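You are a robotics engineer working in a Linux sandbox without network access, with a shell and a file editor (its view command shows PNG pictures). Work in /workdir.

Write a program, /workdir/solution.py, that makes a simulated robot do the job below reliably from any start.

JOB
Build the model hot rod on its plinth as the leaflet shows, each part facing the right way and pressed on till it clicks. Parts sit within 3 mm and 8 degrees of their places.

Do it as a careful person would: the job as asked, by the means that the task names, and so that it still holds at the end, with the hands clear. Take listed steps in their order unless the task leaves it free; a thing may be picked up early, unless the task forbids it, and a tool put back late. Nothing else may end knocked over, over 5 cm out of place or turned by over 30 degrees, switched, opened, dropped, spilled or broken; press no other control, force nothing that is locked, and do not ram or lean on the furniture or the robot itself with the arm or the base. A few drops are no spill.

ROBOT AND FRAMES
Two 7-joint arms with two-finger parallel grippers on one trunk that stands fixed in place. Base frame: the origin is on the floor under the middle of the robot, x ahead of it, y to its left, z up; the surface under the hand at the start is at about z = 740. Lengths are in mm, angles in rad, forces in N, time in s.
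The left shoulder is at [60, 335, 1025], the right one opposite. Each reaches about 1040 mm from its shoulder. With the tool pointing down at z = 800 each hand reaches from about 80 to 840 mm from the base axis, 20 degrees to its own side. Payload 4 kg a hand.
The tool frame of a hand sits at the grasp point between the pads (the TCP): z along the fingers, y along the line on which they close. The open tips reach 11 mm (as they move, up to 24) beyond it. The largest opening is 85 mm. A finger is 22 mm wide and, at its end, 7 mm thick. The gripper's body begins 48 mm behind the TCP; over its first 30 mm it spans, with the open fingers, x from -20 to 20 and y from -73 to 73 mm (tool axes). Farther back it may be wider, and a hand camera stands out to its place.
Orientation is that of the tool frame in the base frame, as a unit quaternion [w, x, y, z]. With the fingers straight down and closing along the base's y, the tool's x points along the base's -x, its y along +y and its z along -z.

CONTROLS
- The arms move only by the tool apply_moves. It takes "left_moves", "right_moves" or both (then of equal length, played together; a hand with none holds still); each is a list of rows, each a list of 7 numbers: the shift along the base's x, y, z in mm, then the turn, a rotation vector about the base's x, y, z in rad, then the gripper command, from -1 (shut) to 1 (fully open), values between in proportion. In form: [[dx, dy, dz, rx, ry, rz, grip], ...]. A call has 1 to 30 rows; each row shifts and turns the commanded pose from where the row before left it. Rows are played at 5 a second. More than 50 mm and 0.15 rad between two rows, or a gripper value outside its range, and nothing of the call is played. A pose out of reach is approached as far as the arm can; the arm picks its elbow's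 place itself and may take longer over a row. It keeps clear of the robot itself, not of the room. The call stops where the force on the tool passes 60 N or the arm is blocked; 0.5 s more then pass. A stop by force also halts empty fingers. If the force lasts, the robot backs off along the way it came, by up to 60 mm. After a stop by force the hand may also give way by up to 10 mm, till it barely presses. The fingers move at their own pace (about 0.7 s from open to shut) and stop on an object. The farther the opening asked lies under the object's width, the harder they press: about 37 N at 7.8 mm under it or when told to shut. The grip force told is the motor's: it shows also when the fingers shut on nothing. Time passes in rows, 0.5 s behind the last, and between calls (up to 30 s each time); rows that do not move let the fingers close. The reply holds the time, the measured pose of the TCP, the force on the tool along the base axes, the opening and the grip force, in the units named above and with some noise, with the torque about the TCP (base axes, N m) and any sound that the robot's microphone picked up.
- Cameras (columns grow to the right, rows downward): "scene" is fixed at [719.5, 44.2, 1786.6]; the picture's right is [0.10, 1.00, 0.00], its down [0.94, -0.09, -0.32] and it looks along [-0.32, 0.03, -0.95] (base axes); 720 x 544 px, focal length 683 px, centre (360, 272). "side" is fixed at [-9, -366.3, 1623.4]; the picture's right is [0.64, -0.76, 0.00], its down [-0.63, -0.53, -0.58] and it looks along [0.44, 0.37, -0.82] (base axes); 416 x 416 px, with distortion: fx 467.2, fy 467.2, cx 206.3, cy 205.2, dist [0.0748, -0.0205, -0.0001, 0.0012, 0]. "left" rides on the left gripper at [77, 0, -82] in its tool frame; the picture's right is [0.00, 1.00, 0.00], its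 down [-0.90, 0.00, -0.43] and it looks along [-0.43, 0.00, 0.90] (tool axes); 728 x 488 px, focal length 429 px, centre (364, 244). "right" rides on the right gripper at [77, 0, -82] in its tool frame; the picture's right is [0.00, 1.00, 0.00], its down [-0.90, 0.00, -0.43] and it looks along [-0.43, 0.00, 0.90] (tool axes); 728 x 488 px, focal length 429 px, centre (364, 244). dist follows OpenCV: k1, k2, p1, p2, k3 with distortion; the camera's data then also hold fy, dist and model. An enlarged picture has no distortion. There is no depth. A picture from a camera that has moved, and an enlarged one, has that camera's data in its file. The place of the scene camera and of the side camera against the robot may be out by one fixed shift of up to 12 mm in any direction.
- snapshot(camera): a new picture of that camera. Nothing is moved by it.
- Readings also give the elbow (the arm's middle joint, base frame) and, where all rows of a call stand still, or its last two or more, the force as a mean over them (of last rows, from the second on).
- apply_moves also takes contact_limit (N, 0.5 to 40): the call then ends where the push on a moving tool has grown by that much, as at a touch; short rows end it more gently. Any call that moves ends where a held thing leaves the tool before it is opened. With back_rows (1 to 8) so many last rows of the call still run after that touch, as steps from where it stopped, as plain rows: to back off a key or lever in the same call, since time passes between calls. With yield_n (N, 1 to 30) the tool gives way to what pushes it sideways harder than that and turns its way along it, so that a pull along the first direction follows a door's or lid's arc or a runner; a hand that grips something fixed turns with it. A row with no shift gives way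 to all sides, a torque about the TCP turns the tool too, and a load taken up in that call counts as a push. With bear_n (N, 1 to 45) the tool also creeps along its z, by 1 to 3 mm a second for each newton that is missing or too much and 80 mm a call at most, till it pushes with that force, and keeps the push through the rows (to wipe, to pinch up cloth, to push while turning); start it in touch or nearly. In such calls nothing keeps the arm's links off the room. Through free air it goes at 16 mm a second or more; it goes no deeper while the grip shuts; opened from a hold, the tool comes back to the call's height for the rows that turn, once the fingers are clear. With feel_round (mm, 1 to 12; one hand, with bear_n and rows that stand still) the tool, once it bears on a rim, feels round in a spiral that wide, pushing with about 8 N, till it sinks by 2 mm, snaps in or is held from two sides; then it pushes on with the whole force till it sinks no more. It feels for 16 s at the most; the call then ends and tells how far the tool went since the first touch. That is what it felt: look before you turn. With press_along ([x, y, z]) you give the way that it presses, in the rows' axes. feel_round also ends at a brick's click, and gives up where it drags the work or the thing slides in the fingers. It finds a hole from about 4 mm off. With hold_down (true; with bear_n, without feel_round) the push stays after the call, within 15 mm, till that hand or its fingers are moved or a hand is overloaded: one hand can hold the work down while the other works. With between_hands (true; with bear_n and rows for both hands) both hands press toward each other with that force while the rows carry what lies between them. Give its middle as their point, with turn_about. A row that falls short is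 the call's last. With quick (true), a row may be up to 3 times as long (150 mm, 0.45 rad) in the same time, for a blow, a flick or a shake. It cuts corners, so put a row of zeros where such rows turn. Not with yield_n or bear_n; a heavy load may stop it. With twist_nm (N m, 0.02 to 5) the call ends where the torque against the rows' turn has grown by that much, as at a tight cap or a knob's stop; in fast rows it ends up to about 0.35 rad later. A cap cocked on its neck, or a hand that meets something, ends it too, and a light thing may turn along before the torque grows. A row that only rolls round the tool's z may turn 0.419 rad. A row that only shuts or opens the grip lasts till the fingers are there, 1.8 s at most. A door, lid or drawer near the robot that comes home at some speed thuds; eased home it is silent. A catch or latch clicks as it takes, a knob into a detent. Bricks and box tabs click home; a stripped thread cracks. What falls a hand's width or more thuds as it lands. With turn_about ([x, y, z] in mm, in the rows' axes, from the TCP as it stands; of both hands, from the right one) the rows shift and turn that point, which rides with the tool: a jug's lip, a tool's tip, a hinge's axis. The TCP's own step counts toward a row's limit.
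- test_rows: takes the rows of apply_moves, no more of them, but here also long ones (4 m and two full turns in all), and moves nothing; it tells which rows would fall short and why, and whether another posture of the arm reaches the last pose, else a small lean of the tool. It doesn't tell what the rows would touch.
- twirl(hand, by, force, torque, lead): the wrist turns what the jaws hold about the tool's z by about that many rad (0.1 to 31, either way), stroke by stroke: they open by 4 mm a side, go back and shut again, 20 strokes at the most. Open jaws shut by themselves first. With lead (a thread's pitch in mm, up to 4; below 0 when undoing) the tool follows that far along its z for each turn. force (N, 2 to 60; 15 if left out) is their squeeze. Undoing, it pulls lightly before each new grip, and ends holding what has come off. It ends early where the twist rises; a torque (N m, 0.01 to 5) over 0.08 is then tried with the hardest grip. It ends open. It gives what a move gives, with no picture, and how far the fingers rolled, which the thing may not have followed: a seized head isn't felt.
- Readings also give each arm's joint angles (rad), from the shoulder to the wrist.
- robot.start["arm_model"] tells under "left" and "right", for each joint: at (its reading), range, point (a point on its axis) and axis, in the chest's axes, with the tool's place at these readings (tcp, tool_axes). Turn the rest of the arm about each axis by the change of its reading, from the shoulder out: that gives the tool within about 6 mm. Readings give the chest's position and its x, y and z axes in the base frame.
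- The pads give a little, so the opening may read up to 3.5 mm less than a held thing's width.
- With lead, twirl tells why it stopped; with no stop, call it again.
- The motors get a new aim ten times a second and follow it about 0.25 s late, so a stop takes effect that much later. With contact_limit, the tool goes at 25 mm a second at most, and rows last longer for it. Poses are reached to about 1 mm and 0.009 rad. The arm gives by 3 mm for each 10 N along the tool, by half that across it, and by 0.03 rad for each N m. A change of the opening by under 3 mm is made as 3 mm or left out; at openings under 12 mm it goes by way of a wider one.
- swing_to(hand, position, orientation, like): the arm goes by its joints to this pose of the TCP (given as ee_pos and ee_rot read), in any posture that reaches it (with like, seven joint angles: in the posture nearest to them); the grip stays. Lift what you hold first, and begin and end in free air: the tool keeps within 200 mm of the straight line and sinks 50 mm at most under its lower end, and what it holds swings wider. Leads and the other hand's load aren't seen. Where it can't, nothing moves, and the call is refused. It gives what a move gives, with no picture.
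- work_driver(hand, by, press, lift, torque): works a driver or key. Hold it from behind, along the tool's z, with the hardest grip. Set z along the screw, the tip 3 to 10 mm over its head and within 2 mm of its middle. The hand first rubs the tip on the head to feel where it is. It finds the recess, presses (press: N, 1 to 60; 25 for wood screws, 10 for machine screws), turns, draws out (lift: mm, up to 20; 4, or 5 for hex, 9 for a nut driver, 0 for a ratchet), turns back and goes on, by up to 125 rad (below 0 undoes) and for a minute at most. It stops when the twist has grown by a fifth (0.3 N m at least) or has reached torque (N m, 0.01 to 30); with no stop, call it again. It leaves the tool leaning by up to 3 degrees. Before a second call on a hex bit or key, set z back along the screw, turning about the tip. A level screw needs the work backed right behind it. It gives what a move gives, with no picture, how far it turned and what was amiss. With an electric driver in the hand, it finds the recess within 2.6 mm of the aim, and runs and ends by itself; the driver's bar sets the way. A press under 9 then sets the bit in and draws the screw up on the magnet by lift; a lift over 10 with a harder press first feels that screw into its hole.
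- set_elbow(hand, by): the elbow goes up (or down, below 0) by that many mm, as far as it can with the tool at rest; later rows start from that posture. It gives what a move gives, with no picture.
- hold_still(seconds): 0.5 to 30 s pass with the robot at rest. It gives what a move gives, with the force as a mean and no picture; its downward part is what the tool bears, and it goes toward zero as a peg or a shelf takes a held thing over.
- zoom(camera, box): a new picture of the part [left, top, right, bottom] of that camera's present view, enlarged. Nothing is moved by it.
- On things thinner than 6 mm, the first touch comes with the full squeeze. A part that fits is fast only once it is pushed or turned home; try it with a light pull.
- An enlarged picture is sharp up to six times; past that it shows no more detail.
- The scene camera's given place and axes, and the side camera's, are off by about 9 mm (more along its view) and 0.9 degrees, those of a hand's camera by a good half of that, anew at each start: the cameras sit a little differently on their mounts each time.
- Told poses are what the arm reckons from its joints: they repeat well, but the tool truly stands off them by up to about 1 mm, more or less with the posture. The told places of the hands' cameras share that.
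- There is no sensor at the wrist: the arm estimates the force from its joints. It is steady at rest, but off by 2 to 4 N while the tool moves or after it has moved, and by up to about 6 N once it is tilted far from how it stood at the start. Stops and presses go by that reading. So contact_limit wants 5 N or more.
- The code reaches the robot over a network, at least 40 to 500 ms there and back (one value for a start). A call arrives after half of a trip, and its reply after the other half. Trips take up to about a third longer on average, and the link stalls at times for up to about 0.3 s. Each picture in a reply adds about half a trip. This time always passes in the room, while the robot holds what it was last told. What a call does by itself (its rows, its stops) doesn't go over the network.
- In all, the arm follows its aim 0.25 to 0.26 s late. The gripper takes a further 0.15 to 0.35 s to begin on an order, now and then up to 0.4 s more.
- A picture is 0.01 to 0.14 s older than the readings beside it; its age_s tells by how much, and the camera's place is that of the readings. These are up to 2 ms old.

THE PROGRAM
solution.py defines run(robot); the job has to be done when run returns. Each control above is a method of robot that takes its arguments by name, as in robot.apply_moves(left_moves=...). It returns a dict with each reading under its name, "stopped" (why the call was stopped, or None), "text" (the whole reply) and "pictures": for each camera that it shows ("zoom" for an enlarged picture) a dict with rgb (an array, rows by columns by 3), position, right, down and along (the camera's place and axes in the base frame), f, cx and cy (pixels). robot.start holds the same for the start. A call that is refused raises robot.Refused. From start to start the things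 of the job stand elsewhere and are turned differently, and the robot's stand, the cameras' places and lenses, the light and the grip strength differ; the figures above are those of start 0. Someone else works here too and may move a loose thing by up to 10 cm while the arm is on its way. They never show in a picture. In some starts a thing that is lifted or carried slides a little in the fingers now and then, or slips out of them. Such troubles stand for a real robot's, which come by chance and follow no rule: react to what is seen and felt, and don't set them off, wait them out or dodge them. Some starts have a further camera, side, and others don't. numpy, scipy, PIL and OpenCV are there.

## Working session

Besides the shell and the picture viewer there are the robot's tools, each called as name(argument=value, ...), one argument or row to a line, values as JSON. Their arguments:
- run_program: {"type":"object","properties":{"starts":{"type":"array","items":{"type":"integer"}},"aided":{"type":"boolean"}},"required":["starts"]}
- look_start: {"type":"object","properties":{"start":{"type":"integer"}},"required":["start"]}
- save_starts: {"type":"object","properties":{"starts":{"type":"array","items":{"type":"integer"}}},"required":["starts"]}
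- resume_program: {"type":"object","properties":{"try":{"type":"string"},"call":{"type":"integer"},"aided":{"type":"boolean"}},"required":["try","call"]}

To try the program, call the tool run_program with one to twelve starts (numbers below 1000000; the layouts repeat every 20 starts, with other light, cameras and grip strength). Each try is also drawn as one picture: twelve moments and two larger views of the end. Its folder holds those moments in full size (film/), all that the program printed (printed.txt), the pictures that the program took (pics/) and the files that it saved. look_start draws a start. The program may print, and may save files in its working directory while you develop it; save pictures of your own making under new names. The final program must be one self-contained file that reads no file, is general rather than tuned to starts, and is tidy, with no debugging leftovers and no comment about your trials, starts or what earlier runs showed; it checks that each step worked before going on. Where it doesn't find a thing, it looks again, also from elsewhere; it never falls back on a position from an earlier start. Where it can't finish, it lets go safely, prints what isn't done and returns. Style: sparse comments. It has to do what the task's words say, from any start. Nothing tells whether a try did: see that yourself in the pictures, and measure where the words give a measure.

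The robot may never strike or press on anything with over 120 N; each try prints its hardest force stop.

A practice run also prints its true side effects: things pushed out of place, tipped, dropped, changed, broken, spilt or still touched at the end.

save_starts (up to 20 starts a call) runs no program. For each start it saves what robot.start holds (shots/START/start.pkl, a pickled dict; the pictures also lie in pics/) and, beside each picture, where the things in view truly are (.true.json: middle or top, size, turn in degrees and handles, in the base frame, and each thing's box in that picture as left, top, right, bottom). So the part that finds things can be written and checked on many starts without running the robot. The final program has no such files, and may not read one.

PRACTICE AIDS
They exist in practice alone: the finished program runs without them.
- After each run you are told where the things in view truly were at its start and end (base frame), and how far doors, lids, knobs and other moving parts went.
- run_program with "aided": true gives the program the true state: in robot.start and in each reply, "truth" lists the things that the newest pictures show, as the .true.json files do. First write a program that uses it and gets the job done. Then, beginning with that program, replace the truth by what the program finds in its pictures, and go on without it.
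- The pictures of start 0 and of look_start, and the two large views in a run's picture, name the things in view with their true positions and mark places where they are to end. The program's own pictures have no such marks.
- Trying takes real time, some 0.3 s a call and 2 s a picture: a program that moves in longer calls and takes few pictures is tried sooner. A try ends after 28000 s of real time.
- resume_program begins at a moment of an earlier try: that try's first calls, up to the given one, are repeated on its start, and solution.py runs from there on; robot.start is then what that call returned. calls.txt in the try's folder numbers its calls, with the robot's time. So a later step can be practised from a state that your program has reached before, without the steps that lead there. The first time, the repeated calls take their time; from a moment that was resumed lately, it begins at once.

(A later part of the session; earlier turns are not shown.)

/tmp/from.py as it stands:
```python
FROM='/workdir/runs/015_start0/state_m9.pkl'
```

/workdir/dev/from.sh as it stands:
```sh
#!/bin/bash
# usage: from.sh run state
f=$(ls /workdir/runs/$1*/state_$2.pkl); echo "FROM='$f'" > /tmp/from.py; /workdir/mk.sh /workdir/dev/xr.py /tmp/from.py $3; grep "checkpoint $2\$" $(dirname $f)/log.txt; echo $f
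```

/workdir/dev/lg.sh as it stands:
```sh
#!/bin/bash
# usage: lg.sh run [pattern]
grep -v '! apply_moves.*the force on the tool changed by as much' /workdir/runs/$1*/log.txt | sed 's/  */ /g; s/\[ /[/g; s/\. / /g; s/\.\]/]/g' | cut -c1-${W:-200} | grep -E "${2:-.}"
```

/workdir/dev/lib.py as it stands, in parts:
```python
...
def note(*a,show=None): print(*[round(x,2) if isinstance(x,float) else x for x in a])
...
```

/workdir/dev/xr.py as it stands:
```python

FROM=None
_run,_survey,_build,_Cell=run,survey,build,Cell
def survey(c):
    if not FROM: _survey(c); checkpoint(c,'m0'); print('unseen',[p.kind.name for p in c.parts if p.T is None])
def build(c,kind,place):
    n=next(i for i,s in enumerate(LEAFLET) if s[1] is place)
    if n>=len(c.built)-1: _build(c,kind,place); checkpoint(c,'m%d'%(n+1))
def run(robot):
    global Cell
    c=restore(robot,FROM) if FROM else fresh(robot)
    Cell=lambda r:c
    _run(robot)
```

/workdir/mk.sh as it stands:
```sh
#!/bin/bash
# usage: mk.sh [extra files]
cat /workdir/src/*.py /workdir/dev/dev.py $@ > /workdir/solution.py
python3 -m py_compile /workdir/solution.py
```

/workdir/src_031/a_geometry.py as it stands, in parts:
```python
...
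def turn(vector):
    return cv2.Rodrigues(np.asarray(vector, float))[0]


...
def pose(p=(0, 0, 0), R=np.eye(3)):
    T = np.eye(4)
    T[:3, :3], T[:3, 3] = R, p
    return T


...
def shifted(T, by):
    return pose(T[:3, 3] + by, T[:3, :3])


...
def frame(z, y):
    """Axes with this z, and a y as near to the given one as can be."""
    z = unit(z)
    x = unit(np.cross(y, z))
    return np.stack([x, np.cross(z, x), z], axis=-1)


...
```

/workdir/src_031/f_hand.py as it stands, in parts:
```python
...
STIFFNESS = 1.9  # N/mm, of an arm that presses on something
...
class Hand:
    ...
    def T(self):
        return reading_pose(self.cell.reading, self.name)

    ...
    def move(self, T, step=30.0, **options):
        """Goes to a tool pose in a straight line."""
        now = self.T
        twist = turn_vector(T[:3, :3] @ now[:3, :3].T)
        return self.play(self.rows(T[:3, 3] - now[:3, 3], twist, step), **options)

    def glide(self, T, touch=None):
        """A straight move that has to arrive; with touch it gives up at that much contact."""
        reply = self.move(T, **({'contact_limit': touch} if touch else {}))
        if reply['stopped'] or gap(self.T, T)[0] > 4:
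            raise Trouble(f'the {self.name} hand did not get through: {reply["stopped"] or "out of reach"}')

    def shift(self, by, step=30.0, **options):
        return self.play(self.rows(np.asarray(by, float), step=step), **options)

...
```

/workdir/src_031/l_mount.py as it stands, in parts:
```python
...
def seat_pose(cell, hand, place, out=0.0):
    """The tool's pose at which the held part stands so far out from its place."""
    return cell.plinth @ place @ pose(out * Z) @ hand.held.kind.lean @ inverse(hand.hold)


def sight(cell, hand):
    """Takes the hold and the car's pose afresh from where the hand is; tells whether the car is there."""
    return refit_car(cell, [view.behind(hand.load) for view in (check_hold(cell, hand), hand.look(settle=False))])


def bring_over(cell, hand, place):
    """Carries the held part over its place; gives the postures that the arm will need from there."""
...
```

View /workdir/pics/t.png

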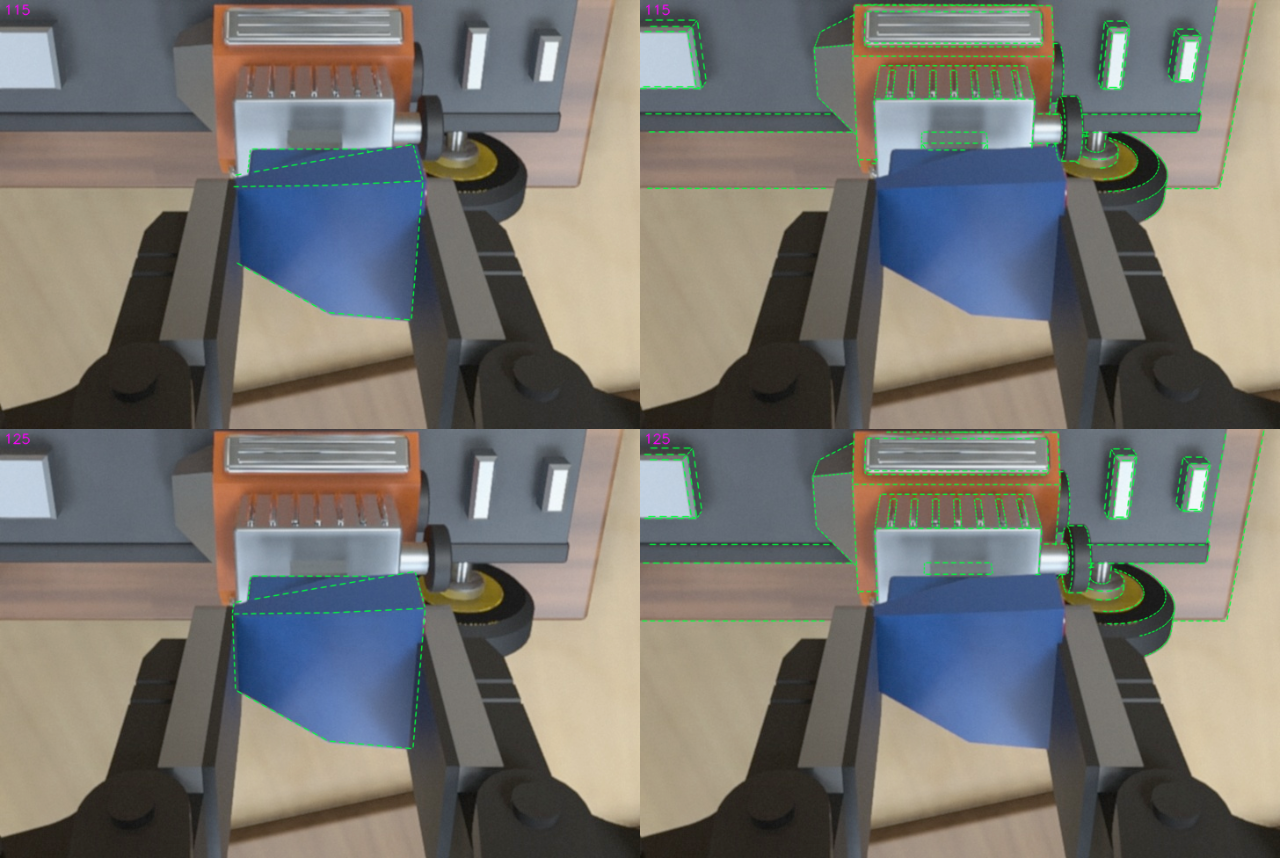

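```bash
cd /workdir && cat > dev/x6.py <<'E'

def probe(cell, hand, place, aim, yaw):
    seat, way = seat_pose(cell, hand, place @ pose(R=turn(np.radians(yaw) * Z))), -Z
    sideways = frame(way, seat[:3, 1])[:, :2]
    centre = seat; seat = shifted(seat, sideways @ aim)
    for out in (4, 2): hand.move(shifted(seat, -(5 + out) * way))
    unloaded, curve = hand.force, []
    for _ in range(12):
        hand.shift(1.5 * way, step=0.75)
        d = hand.T[:3, 3] - centre[:3, 3]; f = (hand.force - unloaded)[2]
        curve.append('%.1f:%.0f' % (d[2], f))
        if d[2] < 1.6 or f > 13: break
    note('PROBE', np.array(aim), yaw, 'at', d @ sideways, 'F', (hand.force - unloaded) @ sideways, ' '.join(curve))
    hand.shift((12 - d[2] + max(f, 0) / STIFFNESS) * Z, step=4.0)

def mount(cell, hand, place):
    bring_over(cell, hand, place)
    hand.glide(seat_pose(cell, hand, place, 14), touch=10)
    trials = [((x, y), 0) for x, y in ((0, 0), (-1, 0), (1, 0), (-2, 0), (2, 0), (0, 1), (0, -1), (0, 2), (0, -2))]
    trials += [((x, 0), a) for x in (0, -1) for a in (-4, -2, 2, 4)]
    for aim, yaw in trials:
        hand.move(seat_pose(cell, hand, place, 14))
        sight(cell, hand)
        probe(cell, hand, place, aim, yaw)
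    raise SystemExit
E
dev/from.sh 031_start37 m8 dev/x6.py
```

```text
653 t1184 r868 v108 == checkpoint m8
/workdir/runs/031_start37/state_m8.pkl
```

resume_program(
  try="031_start37",
  call=653,
)

```text
start 37: the program ran to its end; ended at 1494 s after 271 calls; force stops 0; side effects: rod scoop is still touched; picture: runs/034_start37/film.png
truly, at the start (base frame, mm): chassis plinth middle [524.0, 24.0, 767.0], turned -17.0 degrees; narrow wheel middle [408.0, 357.0, 768.0], turned -96.0 degrees; narrow wheel middle [400.0, 268.0, 768.0], turned -96.0 degrees; wide wheel middle [412.0, -178.0, 773.0], turned -102.0 degrees; wide wheel middle [393.0, -266.0, 773.0], turned -102.0 degrees; engine block middle [498.0, 212.0, 766.0], turned 1.0 degrees; ribbed blower middle [634.0, 297.0, 758.0], turned 51.0 degrees; air scoop middle [693.0, 435.0, 752.0], turned -175.0 degrees; radiator middle [679.0, 221.0, 753.0], turned 0.0 degrees; headlamp bar middle [590.0, 255.0, 754.0], turned 7.0 degrees; exhaust stack middle [585.0, 356.0, 755.0], turned -175.0 degrees; exhaust stack middle [643.0, 365.0, 765.0], turned -90.0 degrees; car body middle [557.0, -141.0, 765.0], turned -74.0 degrees; bucket seat middle [487.0, -326.0, 759.0], turned -35.0 degrees; bucket seat middle [444.0, -350.0, 755.0], turned -20.0 degrees; steering column middle [643.0, -394.0, 755.0], turned -115.0 degrees
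truly, at the end (base frame, mm): chassis plinth middle [522.0, 23.0, 767.0], turned -16.0 degrees; narrow wheel middle [426.0, 7.0, 777.0], turned -16.0 degrees; narrow wheel middle [450.0, 88.0, 777.0], turned -16.0 degrees; wide wheel middle [583.0, -41.0, 782.0], turned -16.0 degrees; wide wheel middle [608.0, 44.0, 782.0], turned -16.0 degrees; engine block middle [479.0, 36.0, 806.0], turned -16.0 degrees; ribbed blower middle [472.0, 38.0, 828.0], turned -16.0 degrees; air scoop middle [476.0, 39.0, 851.0], turned -14.0 degrees; radiator middle [679.0, 221.0, 753.0], turned 0.0 degrees; headlamp bar middle [590.0, 255.0, 754.0], turned 7.0 degrees; exhaust stack middle [467.0, 4.0, 805.0], turned 163.0 degrees; exhaust stack middle [486.0, 69.0, 805.0], turned -17.0 degrees; car body middle [557.0, -141.0, 765.0], turned -74.0 degrees; bucket seat middle [487.0, -326.0, 759.0], turned -35.0 degrees; bucket seat middle [444.0, -350.0, 755.0], turned -20.0 degrees; steering column middle [643.0, -394.0, 755.0], turned -115.0 degrees
```

```bash
cd /workdir && dev/lg.sh 034_start37 'PROBE|!' | cut -d' ' -f5-; ls -d runs/03[2-4]*
```

```text
PROBE [0 0] 0 at [0.32 -0.64] F [-2.2 3.7] 5.2:0 4.4:2 4.4:5 4.4:8 4.4:10 4.3:14
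PROBE [-1 0] 0 at [-0.95 -0.13] F [-1.4 3.4] 5.5:0 4.5:2 4.0:3 4.0:6 3.9:9 3.9:11 3.9:15
PROBE [1 0] 0 at [1.21 -1.1 ] F [-1.88 2.52] 6.5:-0 5.7:3 5.1:6 5.0:9 5.0:10 4.8:14
PROBE [-2 0] 0 at [-0.36 -0.41] F [0 4.5] 5.5:2 5.0:4 4.3:6 4.1:8 4.1:11 4.0:14
PROBE [2 0] 0 at [2.08 -0.58] F [-2.1 3.7] 6.2:-1 6.2:3 6.1:5 6.1:9 6.1:12 6.1:14
PROBE [0 1] 0 at [0.26 0.07] F [-2.5 3.9] 5.6:-1 4.7:-1 2.7:-1 1.9:-1 1.8:3 1.8:7 1.7:8 1.7:12 1.6:14
PROBE [0 -1] 0 at [-0.14 -0.22] F [-1 4.5] 5.3:-0 5.1:2 5.0:4 5.0:8 4.9:11 4.9:13
PROBE [0 2] 0 at [0.4 0.32] F [-1.34 0.39] 6.5:2 5.4:4 2.8:2 2.3:4 2.2:6 2.1:10 2.1:11 2.0:15
PROBE [0 -2] 0 at [0.24 -2.15] F [-1.11 2.94] 6.6:2 6.5:6 6.5:8 6.5:12 6.5:14
PROBE [0 0] -4 at [0.68 -0.17] F [-1.6 4.2] 6.1:-0 6.0:3 6.0:5 5.9:9 5.9:11 5.8:14
PROBE [0 0] -2 at [0.75 -0.35] F [-1.2 6.3] 6.0:-0 5.6:3 5.6:5 5.5:7 5.5:11 5.5:14
PROBE [0 0] 2 at [0.76 0.03] F [-0.52 1.99] 6.1:1 5.8:3 5.8:5 5.8:9 5.7:12 5.7:14
PROBE [0 0] 4 at [0.46 -0.97] F [-1.8 3.8] 6.6:1 6.5:5 6.4:7 6.4:10 6.4:12 6.3:16
PROBE [-1 0] -4 at [-0.74 -0.92] F [-1.7 4 ] 7.5:3 7.5:6 7.5:10 7.5:12 7.5:15
PROBE [-1 0] -2 at [-1.39 -0.85] F [-1.7 4.1] 7.2:4 7.2:5 7.2:9 7.2:11 7.2:14
PROBE [-1 0] 2 at [-1.11 -0.11] F [-1.7 3.5] 7.5:1 7.5:4 7.5:8 7.5:10 7.5:13
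PROBE [-1 0] 4 at [-0.42 -0.51] F [-1.8 3.5] 7.6:3 7.6:7 7.6:8 7.6:12 7.6:14
runs/034_start37
```

```bash
cd /workdir && dev/lg.sh 034_start37 ' hold | car ' | cut -d' ' -f4- | paste - - | cut -c1-190 | head -24
```

```text
v3 hold [0.56 0.75 0.78 0.79] 1 [0.15 -0.5 0.17] [0.03 -0.06 -0.1 ]	v6 hold [0.33 0.7 0.7 0.55] 1 [-0.92 -0.49 -0.64] [-0.04 0.07 -0.01]
v7 car 0.49 (0.49 0.46 0.43) [-0.13 -0 -0.1 ] [-0.05 0.03 0.14]	v8 hold [0.69 0.71 0.71 0.71] 0 [0 0 0] [0 0 0]
v9 car 0.55 (0.55) [0.24 0.09 0.11] [0.02 -0.04 -0.01]	v10 hold [0.53 0.74 0.72 0.76] 1 [0.24 0.53 0.15] [0.01 0.02 0.07]
v11 car 0.56 (0.56) [-0.44 0.03 -0.01] [0.04 -0 0.02]	v12 hold [0.62 0.71 0.73 0.62] 1 [-0.15 -0.4 -0.09] [0.02 0.05 -0.13]
v13 car 0.55 (0.55) [0.35 -0.07 -0.13] [-0.04 -0.01 0.02]	v14 hold [0.68 0.71 0.71 0.55] 1 [0.08 0.04 0.06] [-0.02 0.06 -0.06]
v15 car 0.56 (0.56) [0.02 0.05 -0.05] [-0 0.02 -0.02]	v16 hold [0.53 0.73 0.73 0.51] 1 [-0.3 0.33 -0.22] [-0.01 0.07 -0.04]
v17 car 0.56 (0.56) [-0.24 0.16 0.2 ] [0.01 -0.01 0.01]	v18 hold [0.36 0.7 0.72 0.53] 1 [0.54 -0.18 0.41] [0.01 -0.03 -0.06]
v19 car 0.56 (0.56) [0.23 -0.47 0.01] [0 0.02 -0.01]	v20 hold [0.52 0.71 0.7 0.59] 1 [-0.3 0.28 -0.22] [-0.03 0.02 -0.03]
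v21 car 0.56 (0.56) [0.08 0.33 -0.05] [-0 -0.01 0.04]	v22 hold [0.52 0.7 0.69 0.54] 1 [0.27 0.01 0.21] [-0.02 -0.02 -0.03]
v23 car 0.56 (0.56) [-0.04 0.02 -0.09] [0.02 0 -0.02]	v24 hold [0.67 0.67 0.7 0.54] 0 [0 0 0] [0 0 0]
v25 car 0.56 (0.56) [-1.37 0.24 0.03] [-0.01 -0 -0.15]	v26 hold [0.62 0.67 0.69 0.51] 1 [0.09 -0.03 0.08] [0.01 -0.01 -0.08]
v27 car 0.56 (0.56) [0.02 0.05 0.07] [-0.01 0 -0.01]	v28 hold [0.62 0.67 0.63 0.54] 1 [0.05 0.14 0.05] [0 -0.02 -0.05]
v29 car 0.56 (0.56) [0.09 -0.25 -0.01] [-0.03 0.01 -0.01]	v30 hold [0.66 0.66 0.67 0.59] 0 [0 0 0] [0 0 0]
v31 car 0.55 (0.55) [0.03 0.18 -0.14] [0.04 -0.01 -0.01]	v32 hold [0.61 0.62 0.67 0.62] 0 [0 0 0] [0 0 0]
v33 car 0.56 (0.56) [-0.15 -0.22 0.2 ] [-0.01 0.01 0.02]	v34 hold [0.53 0.58 0.66 0.53] 2 [0.19 0.42 0.17] [-1.18 0.2 -1.39]
v35 car 0.56 (0.56) [0.04 0.03 0.04] [-0 -0 0.01]	v36 hold [0.66 0.67 0.66 0.54] 0 [0 0 0] [0 0 0]
v37 car 0.55 (0.55) [0.14 0.04 -0.01] [0 -0 -0.01]	v38 hold [0.64 0.64 0.66 0.6 ] 0 [0 0 0] [0 0 0]
v39 car 0.56 (0.56) [-0.03 0.21 -0.12] [0.02 -0 0.01]	v40 hold [0.61 0.65 0.62 0.51] 1 [0.12 0.11 0.09] [-0.01 0.03 -0.05]
v41 car 0.55 (0.55) [-0.07 0.06 0.06] [0 0 0]	
```

```bash
cd /workdir; wc -l src/*.py; cat mk.sh; ls runs | tail -20; free -m
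```

```text
   308 src/a_geometry.py
    36 src/b_kit.py
   112 src/b_parts.py
   219 src/c_vision.py
    52 src/c_zcolour.py
    51 src/d_gripper.py
    63 src/e_arm.py
   299 src/f_hand.py
   127 src/g_layout.py
   187 src/g_search.py
   222 src/h_grasps.py
    88 src/h_kcell.py
   178 src/i_survey.py
   169 src/j_plan.py
   137 src/k_work.py
   200 src/l_mount.py
   113 src/m_run.py
  2561 total
#!/bin/bash
# usage: mk.sh [extra files]
cat /workdir/src/*.py /workdir/dev/dev.py $@ > /workdir/solution.py
python3 -m py_compile /workdir/solution.py
029_start8
030_start10
030_start11
030_start12
030_start13
030_start14
030_start15
030_start16
030_start17
031_start24
031_start26
031_start27
031_start28
031_start29
031_start31
031_start35
031_start37
031_start38
031_start39
034_start37
               total        used        free      shared  buff/cache   available
Mem:            3984         389        3331          13         511        3594
Swap:              0           0           0
```

```bash
cd /workdir; cat src/k_work.py src/l_mount.py
```

```text
# ---------------------------------------------------------------- handling the parts

def examine(cell, hand, part):
    """Looks at the part from two places over the coming grasp."""
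    hover, views = hand.T, []
    for side in (1, -1):
        hand.move(hand.above([hover @ pose((-15, 40 * side, 0))])[0])
        views.append(hand.look(part.centre, part.kind.shape.radius + 14))
    if not recognise(cell, views, part):
        raise Trouble(f'the {part.kind.name} is not where it was')


def take(cell, hand, builder, part, place, aside):
    """Picks the part up for the builder to put on; gives the way to let it go on the table, or None if it can go on."""
    hand.other.park()
    builder.other.park()
    part.routes, looked = Routes(cell, builder, part, place), None
    for _ in range(4):
        tool, width, release = plan_pick(cell, hand, part, aside or builder is not hand)
        if looked is not None and np.less(gap(looked, tool), (25, 0.3)).all():
            break
        hand.travel(hand.access(tool[None], along_tool(tool))[0][0])
        hand.command = 85
        examine(cell, hand, part)
        looked = tool
    else:
        raise Trouble(f'the pictures of the {part.kind.name} disagree')
    near = shifted(tool, 0.7 * along_tool(tool))
    hand.command = min(max(width + SPARE, 15), 85)
    hand.glide(hand.above([shifted(tool, along_tool(tool))])[0])
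    hand.glide(near, touch=10)
    hand.move(near)
    hand.glide(tool, touch=8)
    hold = inverse(hand.T) @ part.T
    hand.set_opening(0)
    note('grip', hand.opening, width, cell.reading[hand.name + '_grip_force'], hand.force)
    part.sure = False
    if not max(width - 5.5, 1.5) < hand.opening < width + 3:
        hand.set_opening(min(max(width, hand.opening) + SPARE, 85))
        raise Trouble(f'the {part.kind.name} is not in the grip')
    part.last_seen, part.T, builder.effort = part.centre, None, builder.effort + 1
    hand.held, hand.hold, hand.width, part.presses = part, hold, width, 0
    hand.glide(shifted(hand.T, 25 * Z))
    hand.glide(hand.above([hand.T])[0])
    return release


def check_hold(cell, hand):
    """Finds how the part sits in the fingers now, and gives the view that shows it."""
    kind, T = hand.held.kind, hand.T @ hand.hold
    if hand.is_empty:
        raise Trouble(f'the {kind.name} has slipped out')
    view = hand.look(apply(T, kind.shape.centre), kind.shape.radius + 10)
    views = [view.behind([(cell.car, cell.plinth)])]
    ray = np.r_[unit(apply(T, kind.shape.centre) - view.eye), 0, 0, 0]
    found = [T] + [fit(views, kind.shape, T, (5, 2, 1, 0.6), springs(2.5, angle) + 30 * np.outer(ray, ray), starts=60)
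                   for angle in (0.04, 0.2)]
    found.append(fit(views, kind.shape, T, (10, 5, 2, 1, 0.6), springs((12, 4, 12), 0.5, hand.T[:3, :3]), starts=90))
    qualities = np.array([judge(views, kind.shape, guess)[1] for guess in found])
    best = (qualities - (0, 0.03, 0.07, 0.13)).argmax()
    note('hold', qualities, best, (found[best][:3, 3] - T[:3, 3]) @ hand.T[:3, :3],
         np.degrees(turn_vector(found[best][:3, :3] @ T[:3, :3].T)) @ hand.T[:3, :3], show=(views, kind.shape, found[best]))
    if qualities[best] < 0.33:
        raise Unclear(f'the {kind.name} is not to be made out in the grip')
    hand.hold = inverse(hand.T) @ found[best]
    return view


def let_go(hand, T, width=0.0, spare=SPARE - 1):
    """Opens the fingers, clear of a thing of that width, and leaves the part at T."""
    part = hand.held
    hand.set_opening(max(hand.opening, hand.width, width) + spare)
    hand.held, part.T, part.last_seen = None, T, apply(T, part.kind.shape.centre)
    hand.withdraw()


def choose_spot(cell, hand, release):
    """A spot for the held part, to lie in the way given if its hold allows that, or at last just as it hangs."""
    part, grasps, grip = hand.held, hand.held.kind.grasps, inverse(hand.hold)
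    costs = np.array([floor_cost((T @ grip)[None], hand.width - 1, -0.8)[0] + cost + part.routes.to_go[rest] - 8 * (k == release)
                      for k, (rest, T, cost) in enumerate(grasps.releases)])
    hanging = resting(part.kind.shape, DOWN @ hand.hold[:3, :3])
    hanging[2, 3] += max(tip_reach(hand.width) + 2 - (hanging @ grip)[2, 3], 0)
    ways = [grasps.releases[k][:2] for k in np.argsort(costs)[:np.isfinite(costs).sum()]]
    for rest, T in ways + [(np.argmax([T[2, :3] @ hanging[2, :3] for T in grasps.rests]), hanging)]:
        if spot := find_spot(cell, hand, part, grip, hand.width, rest, T):
            return rest, T, *spot
    raise NoWay(f'no place for the {part.kind.name}')


def put_down(cell, hand, release=None):
    part = hand.held
    for _ in range(3):
        rest, T, spot, posture = choose_spot(cell, hand, release)
        planned = spot @ T @ inverse(hand.hold)
        hand.travel(posture)
        part.sure = False
        with suppress(Unclear):
            check_hold(cell, hand)
            part.sure = True
        tool = spot @ T @ inverse(hand.hold)
        if np.less(gap(tool, planned), (2, 0.06)).all():
            break
    hand.move(shifted(tool, (6 if part.sure else 30) * Z), contact_limit=10)
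    part.sure &= hand.feed(shifted(tool, -2 * Z), -Z, hand.force, 3) < 6
    let_go(hand, spot @ part.kind.grasps.rests[rest], release_width(part, inverse(hand.hold), hand.width, rest, T))
    part.rests.append(rest)


def drag_free(cell, hand, part):
    """Draws a part that is hemmed in toward more room, under the shut fingers' tips."""
    spots, others = apply(part.T, part.kind.shape.spots), cell.things(part)
    walls = [(shape, inverse(T)) for shape, T in others if T[2, 3] + shape.radius > spots[:, 2].min()
             and (shape not in (MAT, RACK) or spots[:, 2].min() < TABLE + BOARD / 2)]
    home = cell.mats[hand.name][:3, 3]

    def room(way):
        swept = np.vstack([spots[::5] + share * way + 3 * Z for share in (0.3, 0.65, 1)])
        apart = np.min([shape.distance(apply(back, swept)) for shape, back in walls], 0)
        return np.where(apart < 0, 10 * apart, np.minimum(apart, 30)).mean() - 0.03 * np.linalg.norm(part.centre + way - home)

    way = max((turn(a * Z) @ X * 30 for a in np.arange(16) * np.pi / 8), key=room)
    top = spots[(spots[:, 2] - 0.7 * np.linalg.norm((spots - part.centre)[:, :2], axis=1)).argmax()]
    options = [(8 * lean ** 2, T) for T, lean in fingertip_poses(cell, top, (0.25, 0.5))]
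    hand.other.park()
    tool, postures = plan_press(hand, options, -Z, others)
    note('drag', part.kind.name, way)
    hand.set_opening(0)
    hand.travel(postures[0])
    hand.move(shifted(tool, 15 * Z), contact_limit=10)
    hand.feed(shifted(tool, -4 * Z), -Z, hand.force, 5)
    hand.shift(way, step=3.0, contact_limit=15)
    part.T, part.sure = shifted(part.T, 0.8 * (hand.T[:3, 3] - tool[:3, 3]) * (1, 1, 0)), False
    hand.withdraw()
    look_closely(cell, hand, part)


# ---------------------------------------------------------------- putting the parts on

ENTRY = 9.0
AIMS = 1.4 * np.array([(0, 0), (-1, 0), (1, 0), (0, 1), (0, -1), (-2, 0), (2, 0), (-1, 1), (1, -1), (-1, -1), (1, 1)])


def seat_pose(cell, hand, place, out=0.0):
    """The tool's pose at which the held part stands so far out from its place."""
    return cell.plinth @ place @ pose(out * Z) @ hand.held.kind.lean @ inverse(hand.hold)


def sight(cell, hand):
    """Takes the hold and the car's pose afresh from where the hand is; tells whether the car is there."""
    return refit_car(cell, [view.behind(hand.load) for view in (check_hold(cell, hand), hand.look(settle=False))])


def bring_over(cell, hand, place):
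    """Carries the held part over its place; gives the postures that the arm will need from there."""
    kind = hand.held.kind
    hand.other.park()
    for _ in range(4):
        seat = seat_pose(cell, hand, place)
        high, low, strain = hand.access(seat[None], (kind.depth + ENTRY) * (cell.plinth @ place)[:3, 2])
        if not np.isfinite(strain[0]):
            raise NoWay(f'the place of the {kind.name} is out of reach')
        hand.travel(high[0])
        if not sight(cell, hand):
            search_for_car(cell, hand)
        elif np.less(gap(seat, seat_pose(cell, hand, place)), (5, 0.1)).all():
            return np.linspace(high[0], low[0], 3)
    raise Trouble('the car does not stay in its place')


def is_on_peg(cell, hand, place):
    """Whether the held part is seen to be well down its peg or axle."""
    try:
        seen = sight(cell, hand)
    except Unclear:
        return False
    off = inverse(cell.plinth @ place) @ hand.T @ hand.hold
    note('on peg?', off[:3, 3], np.degrees(np.arccos(off[2, 2])))
    return seen and np.hypot(*off[:2, 3]) < 2.2 and off[2, 3] < 4 and off[2, 2] > np.cos(0.17)


def wiggle(hand, seat, way, depth):
    """Goes over the end of the peg in small circles, so that the socket finds it."""
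    t, u = np.linspace(0, 1, 31)[1:, None], across(way)
    circles = np.cos(6 * np.pi * t) * u + np.sin(6 * np.pi * t) * np.cross(way, u)
    path = seat[:3, 3] - (depth + 1.3 - 4.2 * t) * way + np.minimum(1.8, 22 * np.minimum(t, 1 - t)) * circles
    hand.play([hand.rows(step)[0] for step in np.diff(np.vstack([hand.T[:3, 3], path]), axis=0)])


def engage(cell, hand, place, aim):
    """Slides the held part onto its peg or axle and presses it as far as the grip allows; tells whether it is on."""
    kind = hand.held.kind
    seat, way = seat_pose(cell, hand, place), -(cell.plinth @ place)[:3, 2]
    if tightest(seat, hand.width, cell.things(), SNUG)[0] < 0.3:
        raise Trouble(f'the fingers have no room to put the {kind.name} on')
    sideways = frame(way, seat[:3, 1])[:, :2]
    seat = shifted(seat, sideways @ (aim + seat[:3, :3] @ hand.bias @ sideways))
    for out in (5, 2):
        hand.move(shifted(seat, -(kind.depth + out) * way))
    note('off', aim, hand.bias, hand.T[:3, 3] - seat[:3, 3] + (kind.depth + 2) * way, hand.force, 'tilt', np.degrees(tilt_of(seat)))
    unloaded, clicks = hand.force, cell.clicks
    wiggle(hand, seat, way, kind.depth)
    if hand.feed(seat, way, unloaded, 9) > max(kind.depth - 4, 2.9) and cell.clicks <= clicks:
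        note('MISSED', kind.name)
        return False
    press(cell, hand, way, unloaded, 30)
    if cell.clicks <= clicks and not is_on_peg(cell, hand, place):
        return False
    hand.bias = np.clip(hand.bias + 0.6 * sideways @ aim @ seat[:3, :3], -1.5, 1.5)  # the next part is aimed likewise
    return True


def press(cell, hand, way, unloaded, most):
    """Pushes harder step by step till there is a click or the push grows no more, then eases off."""
    pushes, wanted = [], min(cell.clicks + 1, len(cell.built))
    while len(pushes) < 14 and cell.clicks < wanted:
        hand.shift(2.2 * way, step=0.75)
        pushes.append((unloaded - hand.force) @ way)
        if pushes[-1] > most or (len(pushes) > 3 and pushes[-1] - pushes[-3] < 1.5):
            break
    note('press', np.array(pushes), hand.force, hand.opening)
    hand.shift(-max((unloaded - hand.force) @ way - 4, 0) / STIFFNESS * way, step=2.0)


def touch(hand, tool, way, slack=5.0):
    """Sets the shut fingers lightly against the car; gives the force that the hand read before."""
    hand.glide(shifted(tool, -(slack + 7) * way), touch=10)
    hand.move(shifted(tool, -(slack + 3) * way))
    unloaded = hand.force
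    if hand.feed(tool, way, unloaded, 5) > 6:
        raise Trouble(f'something is in the way of the {hand.name} hand')
    return unloaded


def hold_down(cell, worker, tool, postures):
    helper = worker.other
    tool, postures = plan_hold_down(cell, worker, tool, postures)
    helper.set_opening(0)
    helper.travel(postures[0])
    touch(helper, tool, -Z)
    helper.play(helper.rows(np.zeros(3), count=8), bear_n=38, press_along=[0, 0, -1], hold_down=True)
    if helper.force[2] < 20:
        raise Trouble('the chassis is not held down')


def nearer_first(cell, y):
    return sorted(cell.hands.values(), key=lambda hand: -hand.side * y)


def hands_for(cell, part, place):
    """Both hands, first the one on the side where the part lies (a wheel: goes on), unless that has long tried in vain."""
    side = (cell.plinth @ place)[1, 2] if part.kind.round else part.centre[1] - cell.plinth[1, 3] / 2
    return sorted(nearer_first(cell, side), key=lambda hand: hand.effort // 12)


def press_home(cell, hand, kind, place):
    """Presses a part that sits on its peg with the shut fingers: their tips, or for a wheel their sides."""
    crown, way = apply(cell.plinth @ place, kind.crown), -(cell.plinth @ place)[:3, 2]
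    if kind.round:
        beside = crown - 11 * way + (tip_reach(0) - 7) * Z
        options = [(2 * side, pose(beside, frame(-Z, side * np.cross(way, Z)))) for side in (1, -1)]
    else:
        options = [(8 * lean ** 2, T) for T, lean in fingertip_poses(cell, crown, (0.2, 0.4))]
    hand.other.park()
    tool, postures = plan_press(hand, options, way, cell.things())
    hand.set_opening(0)
    hand.travel(postures[0])
    if kind.round:
        hold_down(cell, hand, tool, postures)
    press(cell, hand, way, touch(hand, tool, way, kind.depth), 36)
    hand.withdraw()
    hand.other.withdraw()


def mount(cell, hand, place):
    kind, hand.effort = hand.held.kind, hand.effort + 3
    postures, entry = bring_over(cell, hand, place), kind.depth + ENTRY
    if kind.round:
        hold_down(cell, hand, seat_pose(cell, hand, place), postures)
    hand.glide(hand.above([seat_pose(cell, hand, place, entry)])[0])
    hand.glide(seat_pose(cell, hand, place, entry), touch=10)
    hold = hand.hold
    for aim in AIMS:
        if not sight(cell, hand):
            raise Trouble('the car is not to be made out')
        if not kind.same(hand.hold, hold, 8, 0.22):
            raise Trouble(f'the {kind.name} has turned in the grip')
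        if engage(cell, hand, place, aim):
            roomy = tightest(seat_pose(cell, hand, place), hand.width, cell.things())[0] > 0.5
            let_go(hand, cell.plinth @ place, spare=SPARE - 1 if roomy else SNUG)
            hand.other.withdraw()
            return
        out = (inverse(cell.plinth @ place) @ hand.T @ hand.hold)[2, 3]
        hand.shift(max(entry + 2 - out, 8) * (cell.plinth @ place)[:3, 2], step=4.0)
    raise Trouble(f'the {kind.name} does not go onto its peg')


def sits(cell, hand, part, place):
    """Whether this hand's camera shows the part in its place, or all but pressed into it."""
    kind = part.kind
    if not refit_car(cell, [hand.look().behind([(kind.shape, part.T)])]):
        search_for_car(cell, hand)
    part.T = cell.plinth @ place
    views = [hand.look(part.centre, kind.shape.radius + 15).behind(cell.fixtures())]
    T = fit(views, kind.shape, part.T, (3, 1.5, 0.8), springs(2, 0.1))
    note('sits', kind.name, cell.has_clicked, judge(views, kind.shape, T)[1], inverse(part.T) @ T, show=(views, kind.shape, T))
    return judge(views, kind.shape, T)[1] > 0.3 and kind.same(T, part.T, 2.5, 0.09)


def rides_peg(cell, part, place):
    """Whether a loose part has its socket over the peg or axle of this place."""
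    out = (inverse(cell.plinth @ place) @ part.T)[2, 3]
    return out < part.kind.depth - 1 and part.kind.same(part.T, cell.plinth @ place @ pose(out * Z), 4, 0.2)


def secure(cell, hand, part, place):
    """Sees to it that the part has clicked on, and that none has popped out again."""
    kind = part.kind
    earlier = sorted(LEAFLET[:len(cell.built) - 1], key=lambda step: gap(step[1], place)[0]) * ('pop' in cell.sounds)
    own, in_place, pressed = [(kind, place)] * 2, sits(cell, hand, part, place), False
    for suspect in earlier + own if cell.sounds[-1:] == ['snap'] else own + earlier:
        if cell.has_clicked:
            break
        if not (in_place or (look_closely(cell, hand, part) and rides_peg(cell, part, place))):
            raise Trouble(f'the {kind.name} is not on its peg')
        part.presses += 1
        for hand in hands_for(cell, Part(suspect[0], cell.plinth @ suspect[1]), suspect[1]):
            with suppress(NoWay):
                press_home(cell, hand, *suspect)
                in_place, pressed = sits(cell, hand, part, place), True
                break
    note('MOUNTED', kind.name, cell.has_clicked, in_place, cell.plinth[:2, 3])
    if not (cell.has_clicked or (in_place and pressed and part.presses > 3)):
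        raise Trouble(f'the {kind.name} has not clicked on')
    cell.add_to_car(part, place)
```

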